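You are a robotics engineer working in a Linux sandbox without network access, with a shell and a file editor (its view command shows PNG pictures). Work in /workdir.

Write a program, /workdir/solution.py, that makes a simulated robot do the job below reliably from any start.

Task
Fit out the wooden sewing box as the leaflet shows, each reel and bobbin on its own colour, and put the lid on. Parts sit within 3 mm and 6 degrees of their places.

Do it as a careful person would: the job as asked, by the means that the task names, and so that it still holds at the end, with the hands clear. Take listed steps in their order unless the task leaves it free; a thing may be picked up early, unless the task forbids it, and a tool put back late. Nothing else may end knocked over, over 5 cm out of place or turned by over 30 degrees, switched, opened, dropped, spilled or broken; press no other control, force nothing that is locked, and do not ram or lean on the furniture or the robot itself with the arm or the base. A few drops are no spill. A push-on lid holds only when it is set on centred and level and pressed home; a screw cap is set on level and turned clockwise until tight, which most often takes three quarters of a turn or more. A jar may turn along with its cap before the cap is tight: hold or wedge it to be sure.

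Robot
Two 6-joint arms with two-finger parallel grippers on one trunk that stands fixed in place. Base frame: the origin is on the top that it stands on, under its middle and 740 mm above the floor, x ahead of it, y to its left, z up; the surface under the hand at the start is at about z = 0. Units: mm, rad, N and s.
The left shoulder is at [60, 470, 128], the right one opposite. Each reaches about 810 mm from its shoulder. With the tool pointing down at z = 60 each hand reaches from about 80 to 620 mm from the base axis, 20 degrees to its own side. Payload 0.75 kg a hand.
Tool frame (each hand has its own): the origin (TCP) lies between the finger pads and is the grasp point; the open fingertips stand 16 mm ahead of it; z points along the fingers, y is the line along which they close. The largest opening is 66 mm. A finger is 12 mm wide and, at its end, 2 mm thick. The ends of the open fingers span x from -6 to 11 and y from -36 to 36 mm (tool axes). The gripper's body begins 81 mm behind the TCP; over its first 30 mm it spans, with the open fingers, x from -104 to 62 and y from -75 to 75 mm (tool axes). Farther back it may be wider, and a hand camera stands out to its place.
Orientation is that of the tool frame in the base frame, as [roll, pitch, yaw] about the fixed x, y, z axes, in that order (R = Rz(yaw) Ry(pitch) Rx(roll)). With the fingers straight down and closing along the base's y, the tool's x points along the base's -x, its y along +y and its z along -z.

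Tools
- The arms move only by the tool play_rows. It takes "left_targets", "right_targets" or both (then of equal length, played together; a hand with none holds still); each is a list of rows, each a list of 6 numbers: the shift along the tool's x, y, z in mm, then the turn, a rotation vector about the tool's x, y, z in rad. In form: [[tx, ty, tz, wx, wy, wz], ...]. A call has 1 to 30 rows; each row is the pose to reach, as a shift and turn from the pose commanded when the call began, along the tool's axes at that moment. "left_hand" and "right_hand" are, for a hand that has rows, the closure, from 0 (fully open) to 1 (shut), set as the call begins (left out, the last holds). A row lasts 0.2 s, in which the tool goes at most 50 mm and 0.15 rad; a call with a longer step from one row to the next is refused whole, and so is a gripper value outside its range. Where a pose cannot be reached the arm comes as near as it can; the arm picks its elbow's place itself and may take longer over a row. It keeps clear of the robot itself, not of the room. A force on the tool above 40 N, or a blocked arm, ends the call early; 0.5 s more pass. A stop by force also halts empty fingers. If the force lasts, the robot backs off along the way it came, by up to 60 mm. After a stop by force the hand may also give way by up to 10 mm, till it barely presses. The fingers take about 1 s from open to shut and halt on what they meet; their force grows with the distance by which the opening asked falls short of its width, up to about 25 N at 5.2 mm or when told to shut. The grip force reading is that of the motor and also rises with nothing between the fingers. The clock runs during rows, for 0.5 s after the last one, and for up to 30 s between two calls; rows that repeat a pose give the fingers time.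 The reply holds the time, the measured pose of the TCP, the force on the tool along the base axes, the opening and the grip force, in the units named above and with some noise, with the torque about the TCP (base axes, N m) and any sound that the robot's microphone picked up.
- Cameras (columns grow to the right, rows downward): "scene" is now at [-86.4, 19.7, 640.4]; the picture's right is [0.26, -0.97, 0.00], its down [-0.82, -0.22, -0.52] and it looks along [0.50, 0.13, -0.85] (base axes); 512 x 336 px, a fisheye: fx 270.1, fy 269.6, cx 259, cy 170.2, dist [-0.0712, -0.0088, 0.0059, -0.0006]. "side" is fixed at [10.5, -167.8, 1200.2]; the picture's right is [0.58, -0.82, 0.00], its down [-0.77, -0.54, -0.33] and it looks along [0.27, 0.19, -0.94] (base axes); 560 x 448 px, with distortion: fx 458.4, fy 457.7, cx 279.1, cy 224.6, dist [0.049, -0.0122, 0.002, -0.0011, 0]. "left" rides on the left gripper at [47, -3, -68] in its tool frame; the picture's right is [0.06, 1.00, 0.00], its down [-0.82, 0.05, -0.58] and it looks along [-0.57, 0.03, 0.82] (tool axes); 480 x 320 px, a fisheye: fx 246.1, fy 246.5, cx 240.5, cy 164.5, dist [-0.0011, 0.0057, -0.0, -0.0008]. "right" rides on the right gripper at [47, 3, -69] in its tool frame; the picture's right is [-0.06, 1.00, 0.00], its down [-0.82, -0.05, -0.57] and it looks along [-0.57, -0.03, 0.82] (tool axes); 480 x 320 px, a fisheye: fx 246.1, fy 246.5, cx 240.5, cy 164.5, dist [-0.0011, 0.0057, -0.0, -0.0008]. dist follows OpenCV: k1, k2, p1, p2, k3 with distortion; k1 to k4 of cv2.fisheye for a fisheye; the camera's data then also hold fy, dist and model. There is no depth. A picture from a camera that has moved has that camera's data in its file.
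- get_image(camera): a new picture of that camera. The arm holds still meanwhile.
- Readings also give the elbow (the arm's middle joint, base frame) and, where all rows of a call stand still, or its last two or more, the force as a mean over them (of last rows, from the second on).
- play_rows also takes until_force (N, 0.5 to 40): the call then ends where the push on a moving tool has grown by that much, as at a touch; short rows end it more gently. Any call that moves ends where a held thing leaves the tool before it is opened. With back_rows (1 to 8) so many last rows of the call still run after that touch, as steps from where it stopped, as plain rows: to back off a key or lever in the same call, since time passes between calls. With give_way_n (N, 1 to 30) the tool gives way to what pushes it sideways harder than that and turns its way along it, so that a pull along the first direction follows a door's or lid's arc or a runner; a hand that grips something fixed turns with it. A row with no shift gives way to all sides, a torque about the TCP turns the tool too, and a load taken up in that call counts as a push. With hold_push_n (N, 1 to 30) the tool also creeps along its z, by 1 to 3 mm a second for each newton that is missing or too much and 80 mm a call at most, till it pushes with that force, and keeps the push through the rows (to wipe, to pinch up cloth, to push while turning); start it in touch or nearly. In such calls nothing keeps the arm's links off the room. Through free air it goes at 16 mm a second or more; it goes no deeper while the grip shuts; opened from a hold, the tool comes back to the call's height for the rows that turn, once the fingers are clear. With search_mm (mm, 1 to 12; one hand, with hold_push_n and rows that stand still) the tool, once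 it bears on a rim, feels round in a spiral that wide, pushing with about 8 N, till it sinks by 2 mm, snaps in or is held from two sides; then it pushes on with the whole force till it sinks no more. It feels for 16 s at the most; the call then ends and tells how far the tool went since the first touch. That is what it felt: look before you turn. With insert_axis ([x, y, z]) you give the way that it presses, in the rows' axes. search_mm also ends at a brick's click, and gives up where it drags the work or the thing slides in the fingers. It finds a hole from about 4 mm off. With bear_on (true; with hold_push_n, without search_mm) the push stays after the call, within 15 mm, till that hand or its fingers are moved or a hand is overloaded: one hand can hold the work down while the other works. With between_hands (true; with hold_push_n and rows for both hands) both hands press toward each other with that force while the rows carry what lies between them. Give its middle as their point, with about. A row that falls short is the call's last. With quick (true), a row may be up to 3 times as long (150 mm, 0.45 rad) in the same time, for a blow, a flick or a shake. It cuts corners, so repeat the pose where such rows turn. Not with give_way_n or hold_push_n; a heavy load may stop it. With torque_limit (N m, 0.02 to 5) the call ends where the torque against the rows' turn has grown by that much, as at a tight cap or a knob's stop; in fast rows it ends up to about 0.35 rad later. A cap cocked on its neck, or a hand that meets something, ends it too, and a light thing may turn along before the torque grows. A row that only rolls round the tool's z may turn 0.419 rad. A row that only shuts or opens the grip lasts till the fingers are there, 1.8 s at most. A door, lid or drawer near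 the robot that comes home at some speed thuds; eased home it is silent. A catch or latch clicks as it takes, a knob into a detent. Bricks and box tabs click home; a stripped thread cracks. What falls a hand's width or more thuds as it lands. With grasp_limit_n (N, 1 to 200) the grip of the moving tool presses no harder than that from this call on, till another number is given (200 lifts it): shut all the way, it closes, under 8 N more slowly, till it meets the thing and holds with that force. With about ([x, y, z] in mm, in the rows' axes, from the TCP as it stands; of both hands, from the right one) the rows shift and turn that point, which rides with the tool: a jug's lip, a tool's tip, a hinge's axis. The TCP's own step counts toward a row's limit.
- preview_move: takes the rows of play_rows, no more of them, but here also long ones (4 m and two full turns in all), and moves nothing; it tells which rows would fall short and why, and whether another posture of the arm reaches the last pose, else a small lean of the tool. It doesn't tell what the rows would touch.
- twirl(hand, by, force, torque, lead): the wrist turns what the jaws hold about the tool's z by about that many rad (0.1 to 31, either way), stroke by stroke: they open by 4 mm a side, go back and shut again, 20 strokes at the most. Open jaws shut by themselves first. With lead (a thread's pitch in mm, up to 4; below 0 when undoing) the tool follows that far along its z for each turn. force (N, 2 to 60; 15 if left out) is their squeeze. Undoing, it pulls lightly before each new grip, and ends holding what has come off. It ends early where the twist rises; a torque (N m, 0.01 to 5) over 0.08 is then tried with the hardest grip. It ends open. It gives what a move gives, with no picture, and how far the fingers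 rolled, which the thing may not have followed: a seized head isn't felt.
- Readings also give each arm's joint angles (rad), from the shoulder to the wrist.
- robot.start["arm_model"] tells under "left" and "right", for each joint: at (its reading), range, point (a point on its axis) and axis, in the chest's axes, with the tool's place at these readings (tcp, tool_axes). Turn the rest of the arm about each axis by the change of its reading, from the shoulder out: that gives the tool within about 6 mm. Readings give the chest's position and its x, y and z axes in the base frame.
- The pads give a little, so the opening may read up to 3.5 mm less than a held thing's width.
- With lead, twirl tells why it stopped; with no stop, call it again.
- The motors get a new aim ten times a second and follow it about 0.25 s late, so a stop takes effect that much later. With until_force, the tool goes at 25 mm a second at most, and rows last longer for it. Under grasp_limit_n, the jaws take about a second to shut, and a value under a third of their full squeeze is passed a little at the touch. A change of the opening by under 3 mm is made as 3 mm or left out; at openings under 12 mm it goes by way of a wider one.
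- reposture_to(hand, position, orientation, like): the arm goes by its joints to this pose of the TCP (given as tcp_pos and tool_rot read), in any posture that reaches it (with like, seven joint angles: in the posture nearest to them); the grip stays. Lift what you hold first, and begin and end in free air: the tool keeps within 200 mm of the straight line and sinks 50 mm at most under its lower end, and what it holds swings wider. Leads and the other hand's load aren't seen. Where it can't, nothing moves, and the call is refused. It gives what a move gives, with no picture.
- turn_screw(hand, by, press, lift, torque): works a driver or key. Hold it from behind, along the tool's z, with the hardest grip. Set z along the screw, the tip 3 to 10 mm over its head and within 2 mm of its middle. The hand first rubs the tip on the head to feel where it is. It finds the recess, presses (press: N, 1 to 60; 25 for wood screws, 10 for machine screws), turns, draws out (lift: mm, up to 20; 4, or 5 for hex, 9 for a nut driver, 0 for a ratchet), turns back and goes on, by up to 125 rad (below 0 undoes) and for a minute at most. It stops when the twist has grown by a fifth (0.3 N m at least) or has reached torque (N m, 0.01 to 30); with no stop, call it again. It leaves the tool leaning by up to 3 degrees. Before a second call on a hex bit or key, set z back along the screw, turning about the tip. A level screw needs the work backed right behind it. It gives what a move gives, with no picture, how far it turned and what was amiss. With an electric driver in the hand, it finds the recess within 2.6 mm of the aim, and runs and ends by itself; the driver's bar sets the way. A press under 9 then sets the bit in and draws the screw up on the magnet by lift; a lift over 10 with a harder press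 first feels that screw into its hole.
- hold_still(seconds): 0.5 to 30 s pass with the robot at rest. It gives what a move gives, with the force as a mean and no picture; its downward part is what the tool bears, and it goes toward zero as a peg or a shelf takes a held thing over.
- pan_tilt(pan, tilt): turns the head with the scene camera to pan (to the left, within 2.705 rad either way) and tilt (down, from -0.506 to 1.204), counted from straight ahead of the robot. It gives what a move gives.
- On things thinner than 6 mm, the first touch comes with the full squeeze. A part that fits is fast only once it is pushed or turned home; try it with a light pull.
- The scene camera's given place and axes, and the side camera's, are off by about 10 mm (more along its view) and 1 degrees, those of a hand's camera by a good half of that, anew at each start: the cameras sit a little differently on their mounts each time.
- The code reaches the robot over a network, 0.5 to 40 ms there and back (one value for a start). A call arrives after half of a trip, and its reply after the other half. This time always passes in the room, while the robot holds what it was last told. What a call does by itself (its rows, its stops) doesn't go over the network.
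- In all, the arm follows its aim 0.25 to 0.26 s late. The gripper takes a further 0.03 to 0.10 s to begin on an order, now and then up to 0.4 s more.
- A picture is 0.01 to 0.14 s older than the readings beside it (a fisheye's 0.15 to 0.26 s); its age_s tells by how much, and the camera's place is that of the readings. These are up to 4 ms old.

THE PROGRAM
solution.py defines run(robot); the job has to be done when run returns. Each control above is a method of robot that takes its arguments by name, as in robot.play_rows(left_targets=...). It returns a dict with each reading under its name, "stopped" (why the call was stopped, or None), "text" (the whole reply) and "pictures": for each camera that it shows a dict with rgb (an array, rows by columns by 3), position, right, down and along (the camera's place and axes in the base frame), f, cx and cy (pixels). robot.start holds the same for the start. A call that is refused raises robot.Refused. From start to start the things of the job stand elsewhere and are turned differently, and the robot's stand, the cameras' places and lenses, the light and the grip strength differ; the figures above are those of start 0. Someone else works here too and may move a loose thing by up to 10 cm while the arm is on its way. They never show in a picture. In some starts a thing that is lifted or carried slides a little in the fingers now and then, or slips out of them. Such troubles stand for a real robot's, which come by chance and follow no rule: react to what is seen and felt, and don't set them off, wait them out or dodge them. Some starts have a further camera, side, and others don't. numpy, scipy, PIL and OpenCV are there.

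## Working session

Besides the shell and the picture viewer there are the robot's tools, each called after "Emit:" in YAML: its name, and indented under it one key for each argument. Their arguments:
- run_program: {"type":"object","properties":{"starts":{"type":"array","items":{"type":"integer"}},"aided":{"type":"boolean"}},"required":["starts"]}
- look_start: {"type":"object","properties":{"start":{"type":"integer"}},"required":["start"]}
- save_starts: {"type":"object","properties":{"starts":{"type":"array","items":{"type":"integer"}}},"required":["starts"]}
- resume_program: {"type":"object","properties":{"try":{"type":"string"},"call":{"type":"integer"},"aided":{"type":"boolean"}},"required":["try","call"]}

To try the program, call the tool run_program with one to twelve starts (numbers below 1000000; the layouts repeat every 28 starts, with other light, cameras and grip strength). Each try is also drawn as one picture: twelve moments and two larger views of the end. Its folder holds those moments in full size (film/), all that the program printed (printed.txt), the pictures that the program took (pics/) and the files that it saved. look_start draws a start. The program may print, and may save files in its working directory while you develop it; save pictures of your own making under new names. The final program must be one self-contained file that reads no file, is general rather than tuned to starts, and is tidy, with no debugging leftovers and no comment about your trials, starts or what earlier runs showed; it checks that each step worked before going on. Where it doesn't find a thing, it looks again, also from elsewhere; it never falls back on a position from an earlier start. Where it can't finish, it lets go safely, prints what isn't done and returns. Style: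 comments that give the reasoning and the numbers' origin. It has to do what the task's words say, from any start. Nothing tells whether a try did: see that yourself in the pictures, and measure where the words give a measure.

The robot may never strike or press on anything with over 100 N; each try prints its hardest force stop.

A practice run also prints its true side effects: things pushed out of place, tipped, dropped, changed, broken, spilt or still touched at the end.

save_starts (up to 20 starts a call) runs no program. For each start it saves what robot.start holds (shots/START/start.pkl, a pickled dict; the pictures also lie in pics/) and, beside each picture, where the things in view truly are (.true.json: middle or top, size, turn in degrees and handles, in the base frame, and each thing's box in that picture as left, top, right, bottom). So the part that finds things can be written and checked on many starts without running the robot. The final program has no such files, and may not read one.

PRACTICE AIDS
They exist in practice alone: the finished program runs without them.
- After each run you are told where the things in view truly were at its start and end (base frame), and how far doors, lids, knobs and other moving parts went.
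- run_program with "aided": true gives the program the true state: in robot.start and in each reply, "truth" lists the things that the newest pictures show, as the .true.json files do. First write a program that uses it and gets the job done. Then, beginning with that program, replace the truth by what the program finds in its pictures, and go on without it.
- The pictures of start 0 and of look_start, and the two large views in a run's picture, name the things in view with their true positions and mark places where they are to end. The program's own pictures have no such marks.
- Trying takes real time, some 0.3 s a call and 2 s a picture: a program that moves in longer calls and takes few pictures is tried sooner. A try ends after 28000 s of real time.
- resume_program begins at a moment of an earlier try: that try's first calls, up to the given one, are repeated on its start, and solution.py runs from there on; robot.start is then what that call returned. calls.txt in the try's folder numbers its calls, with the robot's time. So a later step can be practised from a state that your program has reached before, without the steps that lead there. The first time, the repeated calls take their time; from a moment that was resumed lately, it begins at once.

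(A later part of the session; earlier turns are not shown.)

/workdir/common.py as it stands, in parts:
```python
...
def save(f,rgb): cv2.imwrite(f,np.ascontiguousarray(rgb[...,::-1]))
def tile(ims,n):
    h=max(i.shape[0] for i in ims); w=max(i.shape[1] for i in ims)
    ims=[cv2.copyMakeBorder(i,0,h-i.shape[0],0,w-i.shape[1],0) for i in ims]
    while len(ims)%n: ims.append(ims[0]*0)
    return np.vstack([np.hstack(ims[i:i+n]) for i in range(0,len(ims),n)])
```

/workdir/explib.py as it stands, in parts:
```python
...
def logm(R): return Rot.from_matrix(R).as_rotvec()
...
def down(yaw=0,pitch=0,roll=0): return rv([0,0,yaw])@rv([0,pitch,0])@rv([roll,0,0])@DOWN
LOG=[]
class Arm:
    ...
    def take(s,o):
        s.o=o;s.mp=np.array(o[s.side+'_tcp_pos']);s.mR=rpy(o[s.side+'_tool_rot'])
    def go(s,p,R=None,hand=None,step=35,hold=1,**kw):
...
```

Emit:
run_program:
  starts: [0]
  aided: true

```text
start 0: the program ran to its end; ended at 56 s after 50 calls; force stops 0; side effects: none; picture: runs/004_start0/film.png
truly, at the start (base frame, mm): wooden sewing box middle [238.0, 85.0, 34.0], turned -5.0 degrees; long divider middle [296.0, -140.0, 30.0], turned -13.0 degrees; short divider middle [303.0, -109.0, 30.0], turned -13.0 degrees; short divider middle [310.0, -78.0, 30.0], turned -13.0 degrees; red cotton reel middle [151.0, 360.0, 22.0], turned -7.0 degrees; red plastic bobbin middle [354.0, 265.0, 21.0], turned -90.0 degrees; blue cotton reel middle [444.0, 389.0, 30.0], turned 32.0 degrees; blue plastic bobbin middle [354.0, 445.0, 21.0], turned -90.0 degrees; green cotton reel middle [229.0, 552.0, 22.0], turned -65.0 degrees; green plastic bobbin middle [354.0, 385.0, 21.0], turned -90.0 degrees; yellow cotton reel middle [560.0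, 431.0, 22.0], turned 176.0 degrees; yellow plastic bobbin middle [354.0, 325.0, 21.0], turned -90.0 degrees; pincushion middle [282.0, 443.0, 26.0], turned -90.0 degrees; round tape measure middle [471.0, -34.0, 11.0], turned 32.0 degrees; silver thimble middle [292.0, 556.0, 11.0], turned -156.0 degrees; needle case middle [440.0, 257.0, 33.0], turned 51.0 degrees
truly, at the end (base frame, mm): wooden sewing box middle [238.0, 96.0, 34.0], turned -3.0 degrees; long divider middle [296.0, -140.0, 30.0], turned -13.0 degrees; short divider middle [303.0, -109.0, 30.0], turned -13.0 degrees; short divider middle [310.0, -78.0, 30.0], turned -13.0 degrees; red cotton reel middle [151.0, 360.0, 22.0], turned -7.0 degrees; red plastic bobbin middle [354.0, 265.0, 21.0], turned -90.0 degrees; blue cotton reel middle [444.0, 389.0, 30.0], turned 32.0 degrees; blue plastic bobbin middle [354.0, 445.0, 21.0], turned -90.0 degrees; green cotton reel middle [229.0, 552.0, 22.0], turned -65.0 degrees; green plastic bobbin middle [354.0, 385.0, 21.0], turned -90.0 degrees; yellow cotton reel middle [560.0, 431.0, 22.0], turned 176.0 degrees; yellow plastic bobbin middle [354.0, 325.0, 21.0], turned -90.0 degrees; pincushion middle [282.0, 443.0, 26.0], turned -90.0 degrees; round tape measure middle [471.0, -34.0, 11.0], turned 32.0 degrees; silver thimble middle [292.0, 556.0, 11.0], turned -156.0 degrees; needle case middle [440.0, 257.0, 33.0], turned 51.0 degrees
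-1.9, 3.0] w 65.9 None t 22.5 []
left go [420 200  90] err [ 1.1 -1.7  4.3] [-0.3 -0.6 -0.3] F [0.8, -1.6, 3.6] w 65.9 None t 23.7 []
left go [420  80 240] err [ 0.2  4.2 -2.7] [ 0.4 -0.2 -0.1] F [-2.5, 7.2, -0.5] w 65.9 None t 25.6 []
left go [420  80 150] err [-0.4 -0.9  3.7] [-0.1 -0.9  0. ] F [0.5, -1.0, 2.1] w 65.9 None t 27.0 []
left go [420  80  90] err [0.4 0.2 4. ] [-0.  -0.5  0.3] F [-0.1, -1.5, 2.1] w 65.9 None t 28.1 []
left go [420 -40 240] err [ 0.1  1.4 -3.8] [ 0.6  0.  -0.2] F [-3.8, 11.5, -1.0] w 65.9 None t 30.1 []
left go [420 -40 150] err [-1.9 -1.2  3.7] [ 0.2 -0.7  0.1] F [0.6, -3.3, 2.8] w 65.9 None t 31.4 []
left go [420 -40  90] err [-1.  -0.2  1.8] [ 0.4 -0.5  0.2] F [0.8, -3.1, 2.5] w 65.9 None t 32.6 []
left go [350 350 250] err [ 0.7 -0.8 -7.7] [0.9 1.1 0. ] F [-0.3, 0.1, -4.9] w 65.9 None t 35.9 []
left go [330 350 130] err [1.7 1.5 1. ] [ 0.2 -0.2 -0. ] F [2.9, -1.3, 2.9] w 65.9 None t 37.5 []
left go [350 350 250] err [-1.   0.8 -2.1] [0.4 0.2 0.1] F [-3.7, 1.1, -5.0] w 65.9 None t 39.0 []
right go [ 300 -350  200] err [ 0.5  0.2 -3.5] [-0.7  0.6  0.2] F [5.6, 2.3, 2.8] w 65.9 None t 40.8 []
right go [ 300 -140  160] err [-0.9 -3.  -1.9] [-0.6 -0.4  0.2] F [-3.5, -4.6, -2.5] w 65.9 None t 42.9 []
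right go [ 300 -250  120] err [ 2.7 -0.4  4.4] [-0.3 -1.4  0.1] F [0.8, 1.9, 2.6] w 65.9 None t 46.3 []
right go [ 300 -270   70] err [ 3.3 -0.4  4.2] [-0.7 -1.4  0.1] F [0.0, 1.4, 1.8] w 65.9 None t 47.4 []
right go [ 300 -270  200] err [-1.8 -0.9 -0.9] [-0.2 -0.5  0.3] F [-3.3, -3.4, -3.3] w 65.9 None t 50.8 []
right go [ 150 -270   70] err [60.6  1.8 52.3] [ 8.4 18.4 16.9] F [0.3, -0.3, 1.9] w 65.9 None t 52.5 []
right go [ 300 -450  200] err [132.1  42.1 -34. ] [ 7.7 18.5 16.5] F [-7.7, -0.4, -2.1] w 65.9 None t 55.1 []
time_s: 56.3
left_tcp_pos: [349.8, 350.5, 250.6]
left_tool_rot: [3.138, 0.002, -3.14]
left_force: [0.0, 0.3, 0.0]
left_moment: [0.02, -0.09, 0.01]
left_grip_width: 65.9
left_gripper_force: 0.0
left_joint angles: [0.394, -0.15, 0.0, 1.665, -0.003, 1.627, 0.394]
left_elbow: [73.2, 465.0, 434.0]
right_tcp_pos: [432.5, -408.0, 166.6]
right_tool_rot: [2.957, -0.298, -2.822]
right_force: [-7.7, 0.2, -2.3]
right_moment: [0.02, -0.15, -0.05]
right_grip_width: 65.9
right_gripper_force: 0.1
right_joint angles: [0.103, 0.297, 0.0, 1.419, 0.12, 1.756, -0.187]
right_elbow: [204.0, -454.9, 397.8]
chest position: [0.0, 0.1, 128.0]
chest axes: [[1.0, 0.0, 0.0], [0.0, 1.0, 0.0], [0.0, 0.0, 1.0]]
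head pan, tilt: [0.002, 1.101] []
```

```bash
cd /workdir; ls runs/004_start0 runs/004_start0/pics | head -30; head -75 runs/004_start0/printed.txt; head -8 runs/004_start0/calls.txt; python3 - <<'E'
from common import *
L=pickle.load(open('runs/004_start0/log.pkl','rb'))
ims=[cv2.resize(list(o['pictures'].values())[0]['rgb'],None,fx=1.9,fy=1.9,interpolation=cv2.INTER_CUBIC) for o in L]
save('tmp/a.png',tile(ims[:6],2)); save('tmp/b.png',tile([ims[i] for i in (6,7,9,10,12,13)],2)); save('tmp/c.png',tile(ims[15:21],2))
E
```

```text
runs/004_start0:
calls.txt
film
film.png
log.pkl
pics
printed.txt
solution.py

runs/004_start0/pics:
000_left.json
000_left.png
000_right.json
000_right.png
000_scene.json
000_scene.png
000_side.json
000_side.png
003_left.json
003_left.png
006_left.json
006_left.png
008_left.json
008_left.png
010_left.json
010_left.png
013_left.json
013_left.png
015_left.json
015_left.png
['Refused', 'start']
left go [300 300 250] err [0.4 0.7 3. ] [ 0.2 -0.3  0.1] F [1.9, -0.2, 3.1] w 65.9 None t 1.9 []
time_s: 1.9
left_tcp_pos: [300.4, 300.7, 253.0]
left_tool_rot: [3.138, 0.005, -3.14]
left_force: [1.9, -0.2, 3.1]
left_moment: [0.09, 0.17, -0.04]
left_grip_width: 65.9
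left_gripper_force: 0.0
left_joint angles: [0.616, -0.215, 0.0, 1.723, -0.005, 1.632, 0.618]
left_elbow: [55.1, 472.8, 434.1]
right_tcp_pos: [395.8, -469.7, 204.7]
right_tool_rot: [3.142, -0.009, 3.14]
right_force: [0.7, -1.0, 0.5]
right_moment: [0.04, 0.17, 0.01]
right_grip_width: 65.9
right_gripper_force: 0.1
right_joint angles: [0.002, -0.068, 0.0, 1.728, 0.0, 1.491, 0.003]
right_elbow: [99.0, -469.8, 431.0]
left joints allow a turn about the tool's z of: [3.665, -2.443]
chest position: [0.0, 0.1, 128.0]
chest axes: [[1.0, 0.0, 0.0], [0.0, 1.0, 0.0], [0.0, 0.0, 1.0]]
head pan, tilt: [0.26, 1.021]
left go [238  85 200] err [ 1.9  4.4 -2.5] [ 0.5 -0.5 -0.1] F [-3.5, 8.2, -4.5] w 65.9 None t 4.1 []
taken dict_keys(['stopped', 'text', 'taken', 'truth', 'pictures'])
left go [238  85 130] err [1.3 2.7 3.7] [-0.  -0.8  0. ] F [1.1, -2.0, 2.7] w 65.9 None t 5.2 []
left go [200  85 110] err [ 2.1  3.2 -8. ] [ 1.3 -0.3 -0.1] F [2.7, -7.1, 0.4] w 65.9 None t 6.4 []
left go [238  85 130] err [-0.8  2.1 -2.4] [ 0.6 -0.6 -0.2] F [-4.6, 7.8, -3.3] w 65.9 None t 9.5 []
left go [238  85 130] err [-0.1  2.1 -1.7] [ 0.7 -0.5 -0.5] F [-2.2, 3.7, 0.3] w 0.0 None t 13.5 []
left go [238  85 130] err [ 0.4  2.1 -1.9] [ 0.8 -0.7 -0.6] F [-0.6, 1.4, -0.7] w 32.9 None t 16.1 []
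left go [238  85 130] err [ 0.2  1.9 -1.7] [ 0.8 -0.6 -0.6] F [-1.7, 3.0, -1.4] w 65.9 None t 18.2 []
left go [420 200 240] err [-1.3 -2.6 -1.6] [ 0.7  0.  -0.4] F [1.4, -4.3, 0.9] w 65.9 None t 21.2 []
left go [420 200 150] err [0.  0.2 7. ] [-0.1 -1.  -0.3] F [0.2, -1.9, 3.0] w 65.9 None t 22.5 []
left go [420 200  90] err [ 1.1 -1.7  4.3] [-0.3 -0.6 -0.3] F [0.8, -1.6, 3.6] w 65.9 None t 23.7 []
left go [420  80 240] err [ 0.2  4.2 -2.7] [ 0.4 -0.2 -0.1] F [-2.5, 7.2, -0.5] w 65.9 None t 25.6 []
left go [420  80 150] err [-0.4 -0.9  3.7] [-0.1 -0.9  0. ] F [0.5, -1.0, 2.1] w 65.9 None t 27.0 []
left go [420  80  90] err [0.4 0.2 4. ] [-0.  -0.5  0.3] F [-0.1, -1.5, 2.1] w 65.9 None t 28.1 []
left go [420 -40 240] err [ 0.1  1.4 -3.8] [ 0.6  0.  -0.2] F [-3.8, 11.5, -1.0] w 65.9 None t 30.1 []
left go [420 -40 150] err [-1.9 -1.2  3.7] [ 0.2 -0.7  0.1] F [0.6, -3.3, 2.8] w 65.9 None t 31.4 []
left go [420 -40  90] err [-1.  -0.2  1.8] [ 0.4 -0.5  0.2] F [0.8, -3.1, 2.5] w 65.9 None t 32.6 []
left go [350 350 250] err [ 0.7 -0.8 -7.7] [0.9 1.1 0. ] F [-0.3, 0.1, -4.9] w 65.9 None t 35.9 []
left go [330 350 130] err [1.7 1.5 1. ] [ 0.2 -0.2 -0. ] F [2.9, -1.3, 2.9] w 65.9 None t 37.5 []
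left go [350 350 250] err [-1.   0.8 -2.1] [0.4 0.2 0.1] F [-3.7, 1.1, -5.0] w 65.9 None t 39.0 []
right go [ 300 -350  200] err [ 0.5  0.2 -3.5] [-0.7  0.6  0.2] F [5.6, 2.3, 2.8] w 65.9 None t 40.8 []
right go [ 300 -140  160] err [-0.9 -3.  -1.9] [-0.6 -0.4  0.2] F [-3.5, -4.6, -2.5] w 65.9 None t 42.9 []
right go [ 300 -250  120] err [ 2.7 -0.4  4.4] [-0.3 -1.4  0.1] F [0.8, 1.9, 2.6] w 65.9 None t 46.3 []
right go [ 300 -270   70] err [ 3.3 -0.4  4.2] [-0.7 -1.4  0.1] F [0.0, 1.4, 1.8] w 65.9 None t 47.4 []
right go [ 300 -270  200] err [-1.8 -0.9 -0.9] [-0.2 -0.5  0.3] F [-3.3, -3.4, -3.3] w 65.9 None t 50.8 []
right go [ 150 -270   70] err [60.6  1.8 52.3] [ 8.4 18.4 16.9] F [0.3, -0.3, 1.9] w 65.9 None t 52.5 []
right go [ 300 -450  200] err [132.1  42.1 -34. ] [ 7.7 18.5 16.5] F [-7.7, -0.4, -2.1] w 65.9 None t 55.1 []
time_s: 56.3
left_tcp_pos: [349.8, 350.5, 250.6]
left_tool_rot: [3.138, 0.002, -3.14]
left_force: [0.0, 0.3, 0.0]
left_moment: [0.02, -0.09, 0.01]
left_grip_width: 65.9
left_gripper_force: 0.0
left_joint angles: [0.394, -0.15, 0.0, 1.665, -0.003, 1.627, 0.394]
left_elbow: [73.2, 465.0, 434.0]
right_tcp_pos: [432.5, -408.0, 166.6]
right_tool_rot: [2.957, -0.298, -2.822]
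right_force: [-7.7, 0.2, -2.3]
right_moment: [0.02, -0.15, -0.05]
right_grip_width: 65.9
right_gripper_force: 0.1
right_joint angles: [0.103, 0.297, 0.0, 1.419, 0.12, 1.756, -0.187]
right_elbow: [204.0, -454.9, 397.8]
chest position: [0.0, 0.1, 128.0]
chest axes: [[1.0, 0.0, 0.0], [0.0, 1.0, 0.0], [0.0, 0.0, 1.0]]
head pan, tilt: [0.002, 1.101] []
1 1.9 s play_rows
2 4.1 s play_rows
3 4.1 s get_image
4 5.2 s play_rows
5 5.2 s get_image
6 6.4 s play_rows
7 6.4 s get_image
8 9.5 s play_rows
```

View /workdir/tmp/a.png

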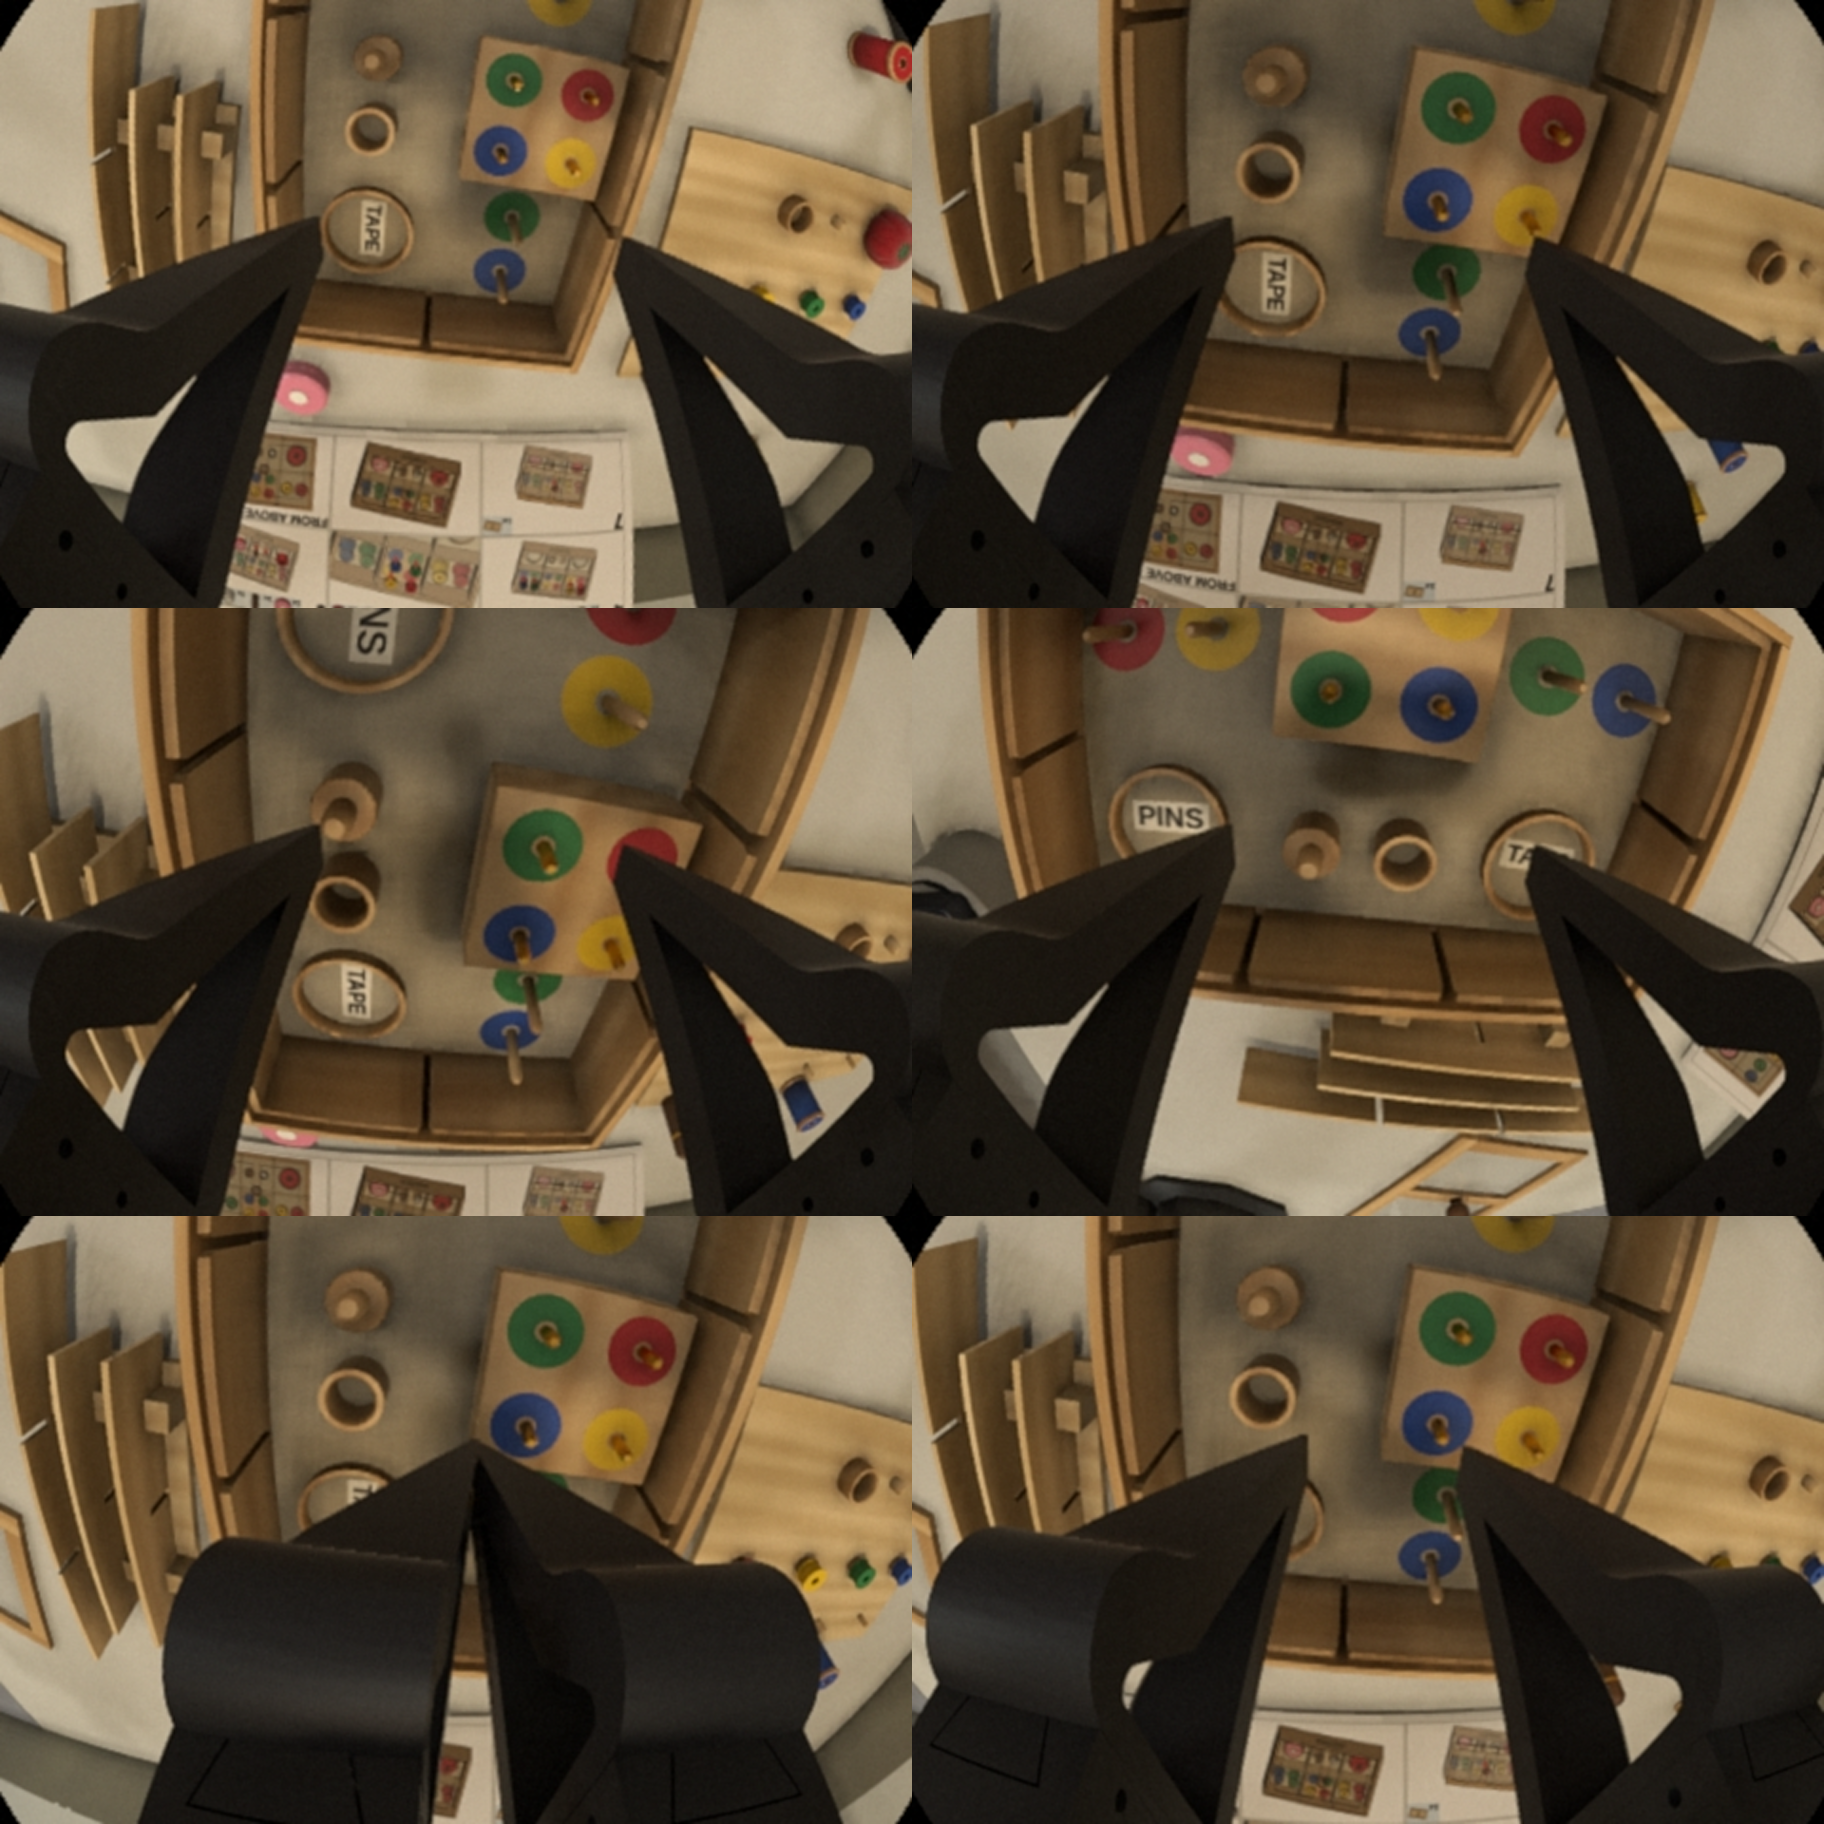

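View /workdir/tmp/b.png

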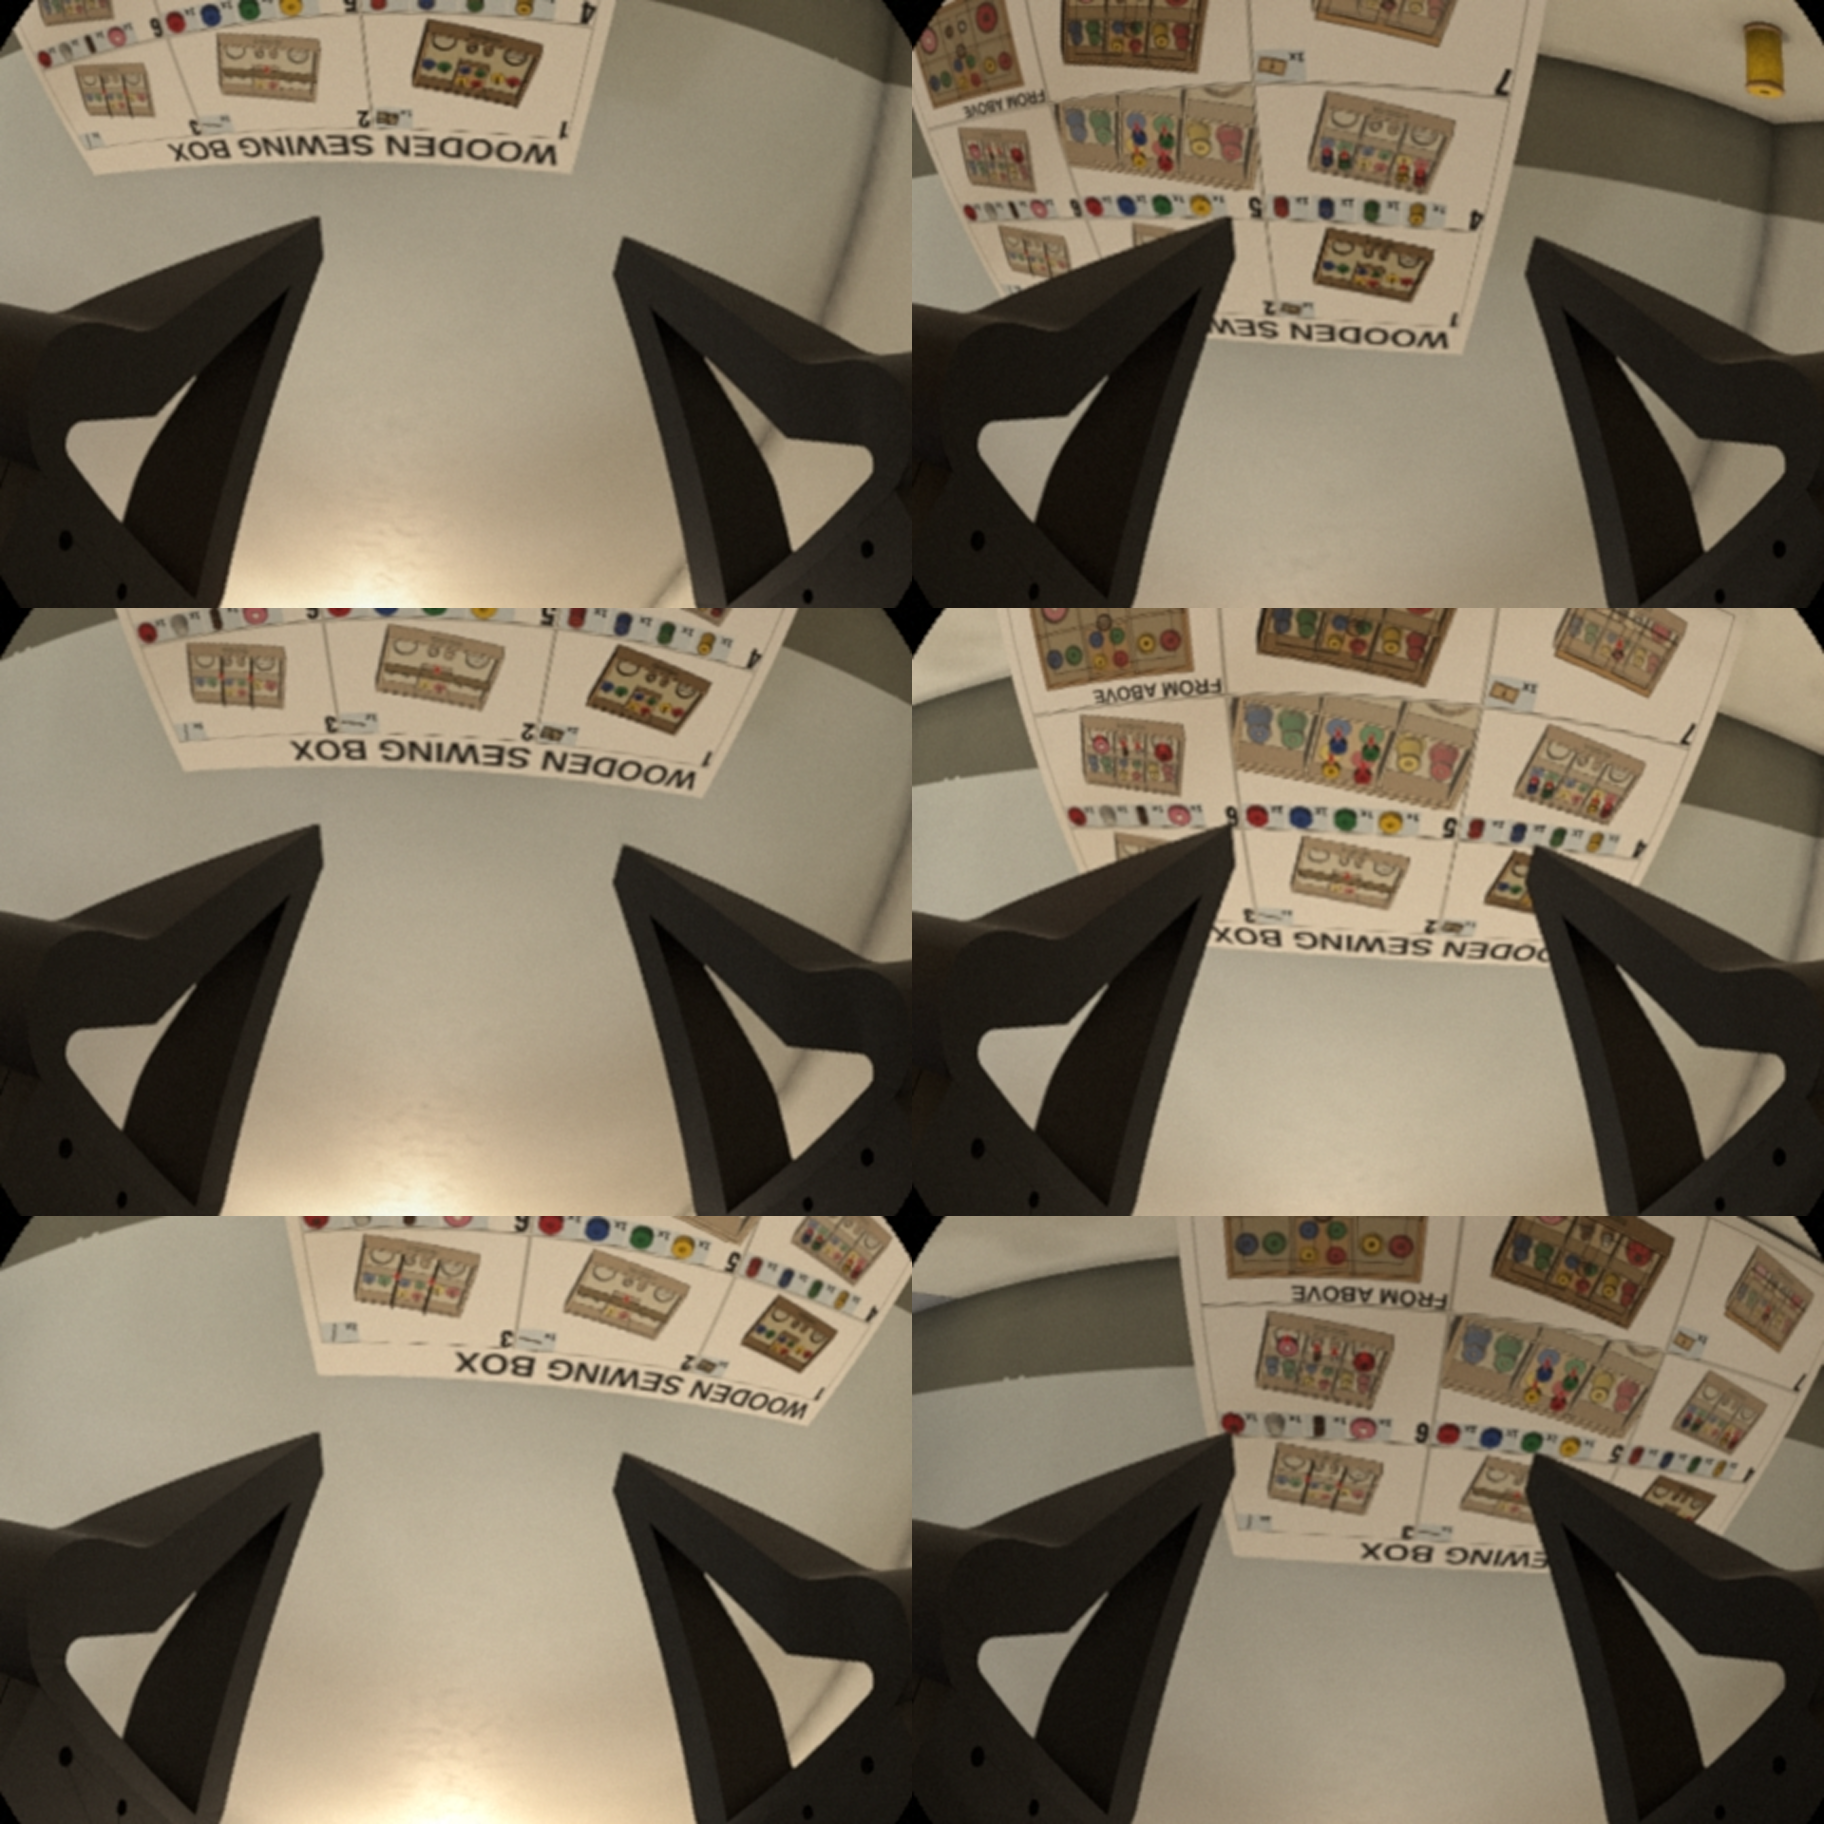

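View /workdir/tmp/c.png

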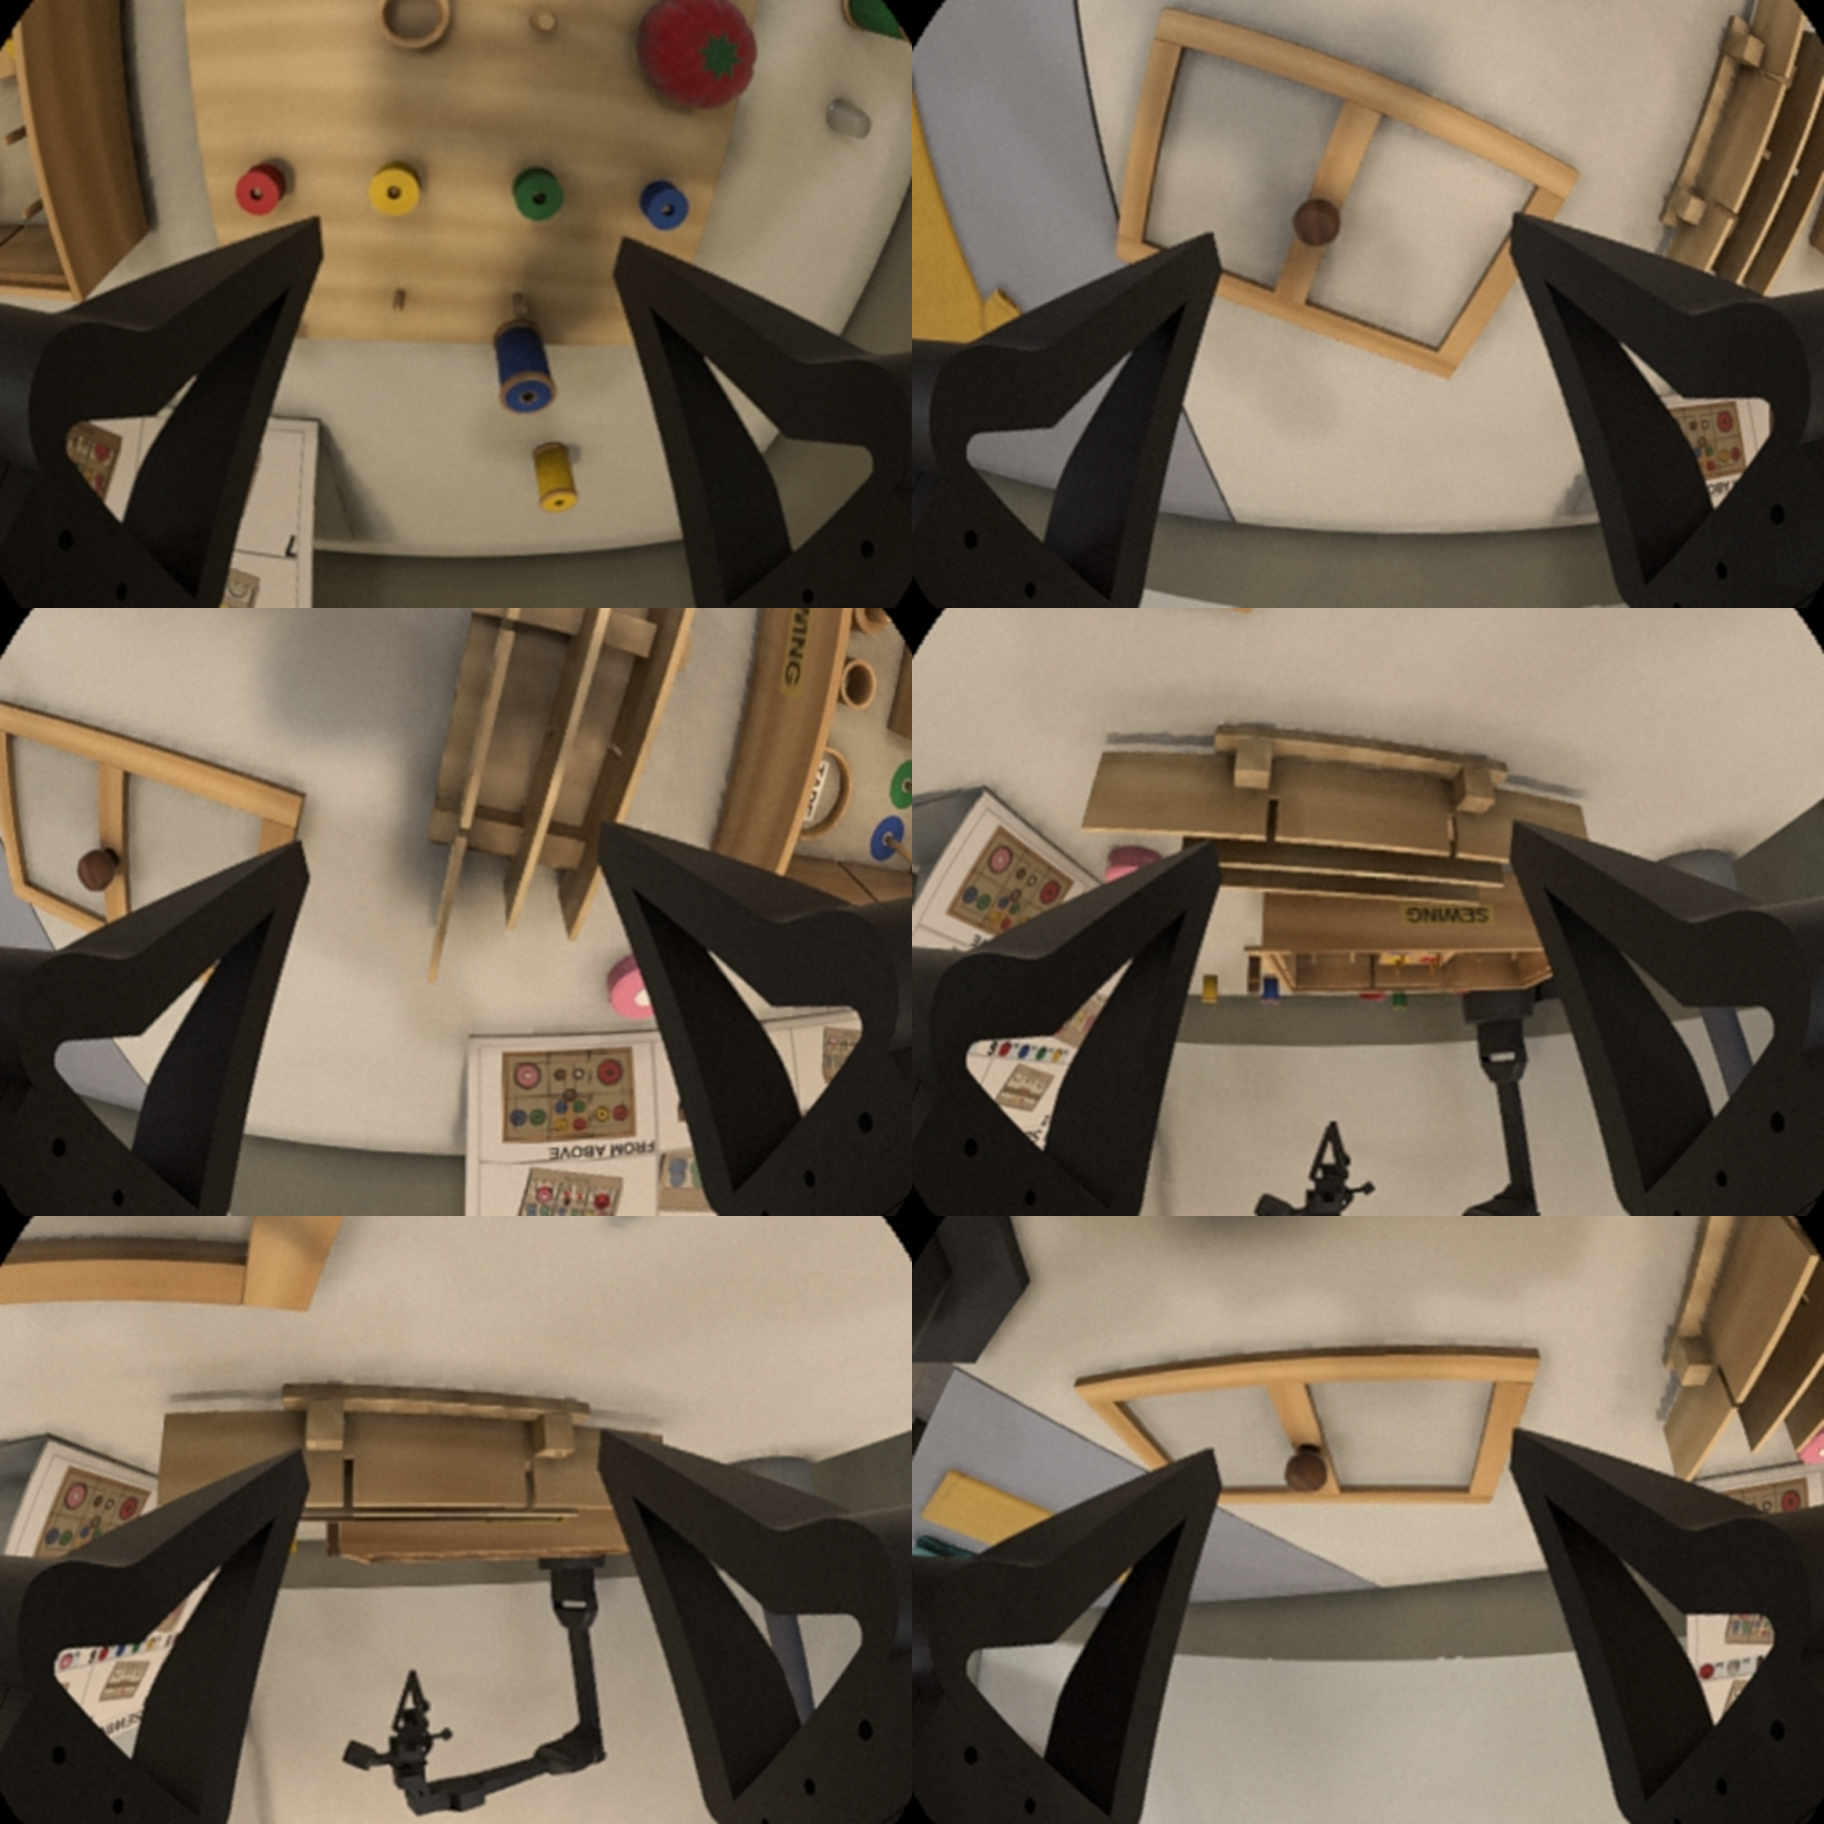

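```bash
cd /workdir; cat >> explib.py <<'E'
def snap(A,tag=None):
    o=A.r.get_image(camera=A.side)
    LOG.append(dict(side=A.side,pic=o['pictures'][A.side],o={k:v for k,v in A.o.items() if k not in('pictures','truth','arm_model')},p=A.p.copy(),R=A.R.copy(),tag=tag))
def still(A,t):
    o=A.r.hold_still(seconds=t);A.take(o)
    print('   still',t,'err',np.round(A.mp-A.p,1),np.round(np.degrees(logm(A.mR@A.R.T)),2),'F',o[A.side+'_force'],o[A.side+'_joint angles'],'t',o['time_s'])
E
cat explib.py > solution.py; cat >> solution.py <<'E'
def run(robot):
    t0=time.time()
    L=Arm(robot,'left');R=Arm(robot,'right')
    rng=np.random.default_rng(0)
    L.go([238,85,200],down(0))
    for t in (.5,.5,1,1,2,4,8,16): still(L,t)
    print('real',time.time()-t0)
    for A,home in((L,[350,400,250]),(R,[350,-400,250])):
        az=-1.1 if A is L else 1.2
        yaws=np.r_[np.linspace(az,az+2.6,9),np.linspace(az+2.4,az-2.6,16),az]
        A.go([238,85,200],down(az))
        for i,y in enumerate(yaws):
            p=np.array([238,85,0])+rng.uniform([-90,-60,125],[90,60,230])
            A.go(p,down(y,rng.uniform(-.1,.4),rng.uniform(-.15,.15)));still(A,3);snap(A)
        A.go(home,down(0))
        print('real',time.time()-t0)
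    L.go([238,85,200],down(0))
    L.go([200,110,120],down(0));still(L,5);snap(L,'s')
    for d in ([1,0,0],[1,0,0],[-1,0,0],[-1,0,0],[0,1,0],[0,1,0],[0,-1,0],[0,-1,0],[0,0,5],[0,0,-5],[0,0,-5],[10,0,0],[-10,0,0],[0,10,0],[0,-10,0]):
        L.go(L.p+d);still(L,3);snap(L,'s')
    pickle.dump(dict(log=LOG,start=robot.start),open('log.pkl','wb'))
E
```

```text
(no output)
```

Emit:
run_program:
  starts: [0]

```text
start 0: the program ran to its end; ended at 395 s after 218 calls; force stops 0; side effects: none; picture: runs/005_start0/film.png
truly, at the start (base frame, mm): wooden sewing box middle [238.0, 85.0, 34.0], turned -5.0 degrees; long divider middle [296.0, -140.0, 30.0], turned -13.0 degrees; short divider middle [303.0, -109.0, 30.0], turned -13.0 degrees; short divider middle [310.0, -78.0, 30.0], turned -13.0 degrees; red cotton reel middle [151.0, 360.0, 22.0], turned -7.0 degrees; red plastic bobbin middle [354.0, 265.0, 21.0], turned -90.0 degrees; blue cotton reel middle [444.0, 389.0, 30.0], turned 32.0 degrees; blue plastic bobbin middle [354.0, 445.0, 21.0], turned -90.0 degrees; green cotton reel middle [229.0, 552.0, 22.0], turned -65.0 degrees; green plastic bobbin middle [354.0, 385.0, 21.0], turned -90.0 degrees; yellow cotton reel middle [560.0, 431.0, 22.0], turned 176.0 degrees; yellow plastic bobbin middle [354.0, 325.0, 21.0], turned -90.0 degrees; pincushion middle [282.0, 443.0, 26.0], turned -90.0 degrees; round tape measure middle [471.0, -34.0, 11.0], turned 32.0 degrees; silver thimble middle [292.0, 556.0, 11.0], turned -156.0 degrees; needle case middle [440.0, 257.0, 33.0], turned 51.0 degrees
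truly, at the end (base frame, mm): wooden sewing box middle [238.0, 85.0, 34.0], turned -5.0 degrees; long divider middle [296.0, -140.0, 30.0], turned -13.0 degrees; short divider middle [303.0, -109.0, 30.0], turned -13.0 degrees; short divider middle [310.0, -78.0, 30.0], turned -13.0 degrees; red cotton reel middle [151.0, 360.0, 22.0], turned -7.0 degrees; red plastic bobbin middle [354.0, 265.0, 21.0], turned -90.0 degrees; blue cotton reel middle [444.0, 389.0, 30.0], turned 32.0 degrees; blue plastic bobbin middle [354.0, 445.0, 21.0], turned -90.0 degrees; green cotton reel middle [229.0, 552.0, 22.0], turned -65.0 degrees; green plastic bobbin middle [354.0, 385.0, 21.0], turned -90.0 degrees; yellow cotton reel middle [560.0, 431.0, 22.0], turned 176.0 degrees; yellow plastic bobbin middle [354.0, 325.0, 21.0], turned -90.0 degrees; pincushion middle [282.0, 443.0, 26.0], turned -90.0 degrees; round tape measure middle [471.0, -34.0, 11.0], turned 32.0 degrees; silver thimble middle [292.0, 556.0, 11.0], turned -156.0 degrees; needle case middle [440.0, 257.0, 33.0], turned 51.0 degrees
 65.9 None t 346.7 []
   still 3 err [ 1.2  1.8 -8.4] [ 1.7  -0.29 -0.03] F [1.1, -2.5, -0.1] [1.203, 0.164, 0.0, 1.758, -0.016, 1.246, 1.206] t 350.2
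left go [200. 112. 120.] err [ 1.2  0.9 -8.4] [ 1.7 -0.3 -0. ] F [3.2, -5.8, 0.7] w 65.9 None t 351.1 []
   still 3 err [ 0.9  1.2 -8.5] [ 1.7  -0.29 -0.03] F [1.8, -4.7, 0.5] [1.203, 0.162, 0.0, 1.761, -0.016, 1.246, 1.206] t 354.6
left go [200. 111. 120.] err [ 0.9  2.2 -8.5] [ 1.7 -0.3 -0. ] F [-0.2, -1.4, -1.1] w 65.9 None t 355.6 []
   still 3 err [ 0.9  2.  -8.1] [ 1.58 -0.29 -0.03] F [1.1, -1.2, -0.9] [1.203, 0.161, 0.0, 1.759, -0.016, 1.246, 1.206] t 359.1
left go [200. 110. 120.] err [ 1.   3.2 -8. ] [ 1.6 -0.3 -0. ] F [-0.7, 1.5, -1.0] w 65.9 None t 360.1 []
   still 3 err [ 1.1  2.7 -7.5] [ 1.52 -0.4   0.04] F [0.5, 0.1, -0.2] [1.203, 0.161, 0.0, 1.758, -0.016, 1.246, 1.206] t 363.6
left go [200. 110. 125.] err [  0.6   3.7 -11.3] [ 1.9 -0.2  0. ] F [-1.8, 3.5, -3.3] w 65.9 None t 364.5 []
   still 3 err [ 0.7  2.9 -9.9] [ 1.81 -0.29 -0.09] F [-0.5, 1.8, -2.8] [1.203, 0.159, 0.0, 1.751, -0.016, 1.258, 1.206] t 368.1
left go [200. 110. 120.] err [ 1.6  1.2 -4.9] [ 1.2 -0.5 -0. ] F [1.2, -4.7, 2.2] w 65.9 None t 369.0 []
   still 3 err [ 1.4  1.7 -5.4] [ 1.29 -0.4  -0.09] F [1.4, -3.3, 1.5] [1.203, 0.159, 0.0, 1.754, -0.016, 1.248, 1.206] t 372.5
left go [200. 110. 115.] err [ 2.   0.2 -1.9] [ 0.8 -0.6 -0.1] F [2.2, -2.5, 2.0] w 65.9 None t 373.5 []
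   still 3 err [ 1.8  0.7 -2.6] [ 0.89 -0.57 -0.09] F [1.3, -2.3, 1.5] [1.203, 0.159, 0.0, 1.761, -0.016, 1.232, 1.206] t 377.0
left go [210. 110. 115.] err [-1.   3.7 -2.9] [ 0.9 -0.6 -0. ] F [-3.2, 5.1, -0.6] w 65.9 None t 378.0 []
   still 3 err [-0.5  3.  -2.8] [ 0.78 -0.57 -0.02] F [-1.7, 4.0, -0.4] [1.182, 0.161, 0.0, 1.759, -0.016, 1.23, 1.187] t 381.5
left go [200. 110. 115.] err [ 2.6  1.9 -4.4] [ 1.  -0.6  0. ] F [1.5, -3.8, 2.1] w 65.9 None t 382.4 []
   still 3 err [ 2.2  2.2 -4.9] [ 1.12 -0.52 -0.02] F [1.1, -2.6, 1.2] [1.201, 0.161, 0.0, 1.766, -0.016, 1.229, 1.204] t 385.9
left go [200. 120. 115.] err [  0.7  -0.1 -11.8] [ 2.1 -0.1 -0. ] F [2.5, -8.0, 0.1] w 65.9 None t 386.9 []
   still 3 err [  0.7   0.5 -11.7] [ 2.1  -0.12 -0.02] F [2.2, -7.1, -1.2] [1.196, 0.155, 0.0, 1.799, -0.016, 1.222, 1.203] t 390.4
left go [200. 110. 115.] err [ 2.   4.1 -5.4] [ 1.1 -0.5  0. ] F [-1.8, 6.2, -1.7] w 65.9 None t 391.4 []
   still 3 err [ 2.   2.8 -4.3] [ 0.89 -0.57  0.04] F [-1.2, 5.0, -1.3] [1.201, 0.155, 0.0, 1.772, -0.016, 1.225, 1.204] t 394.9
```

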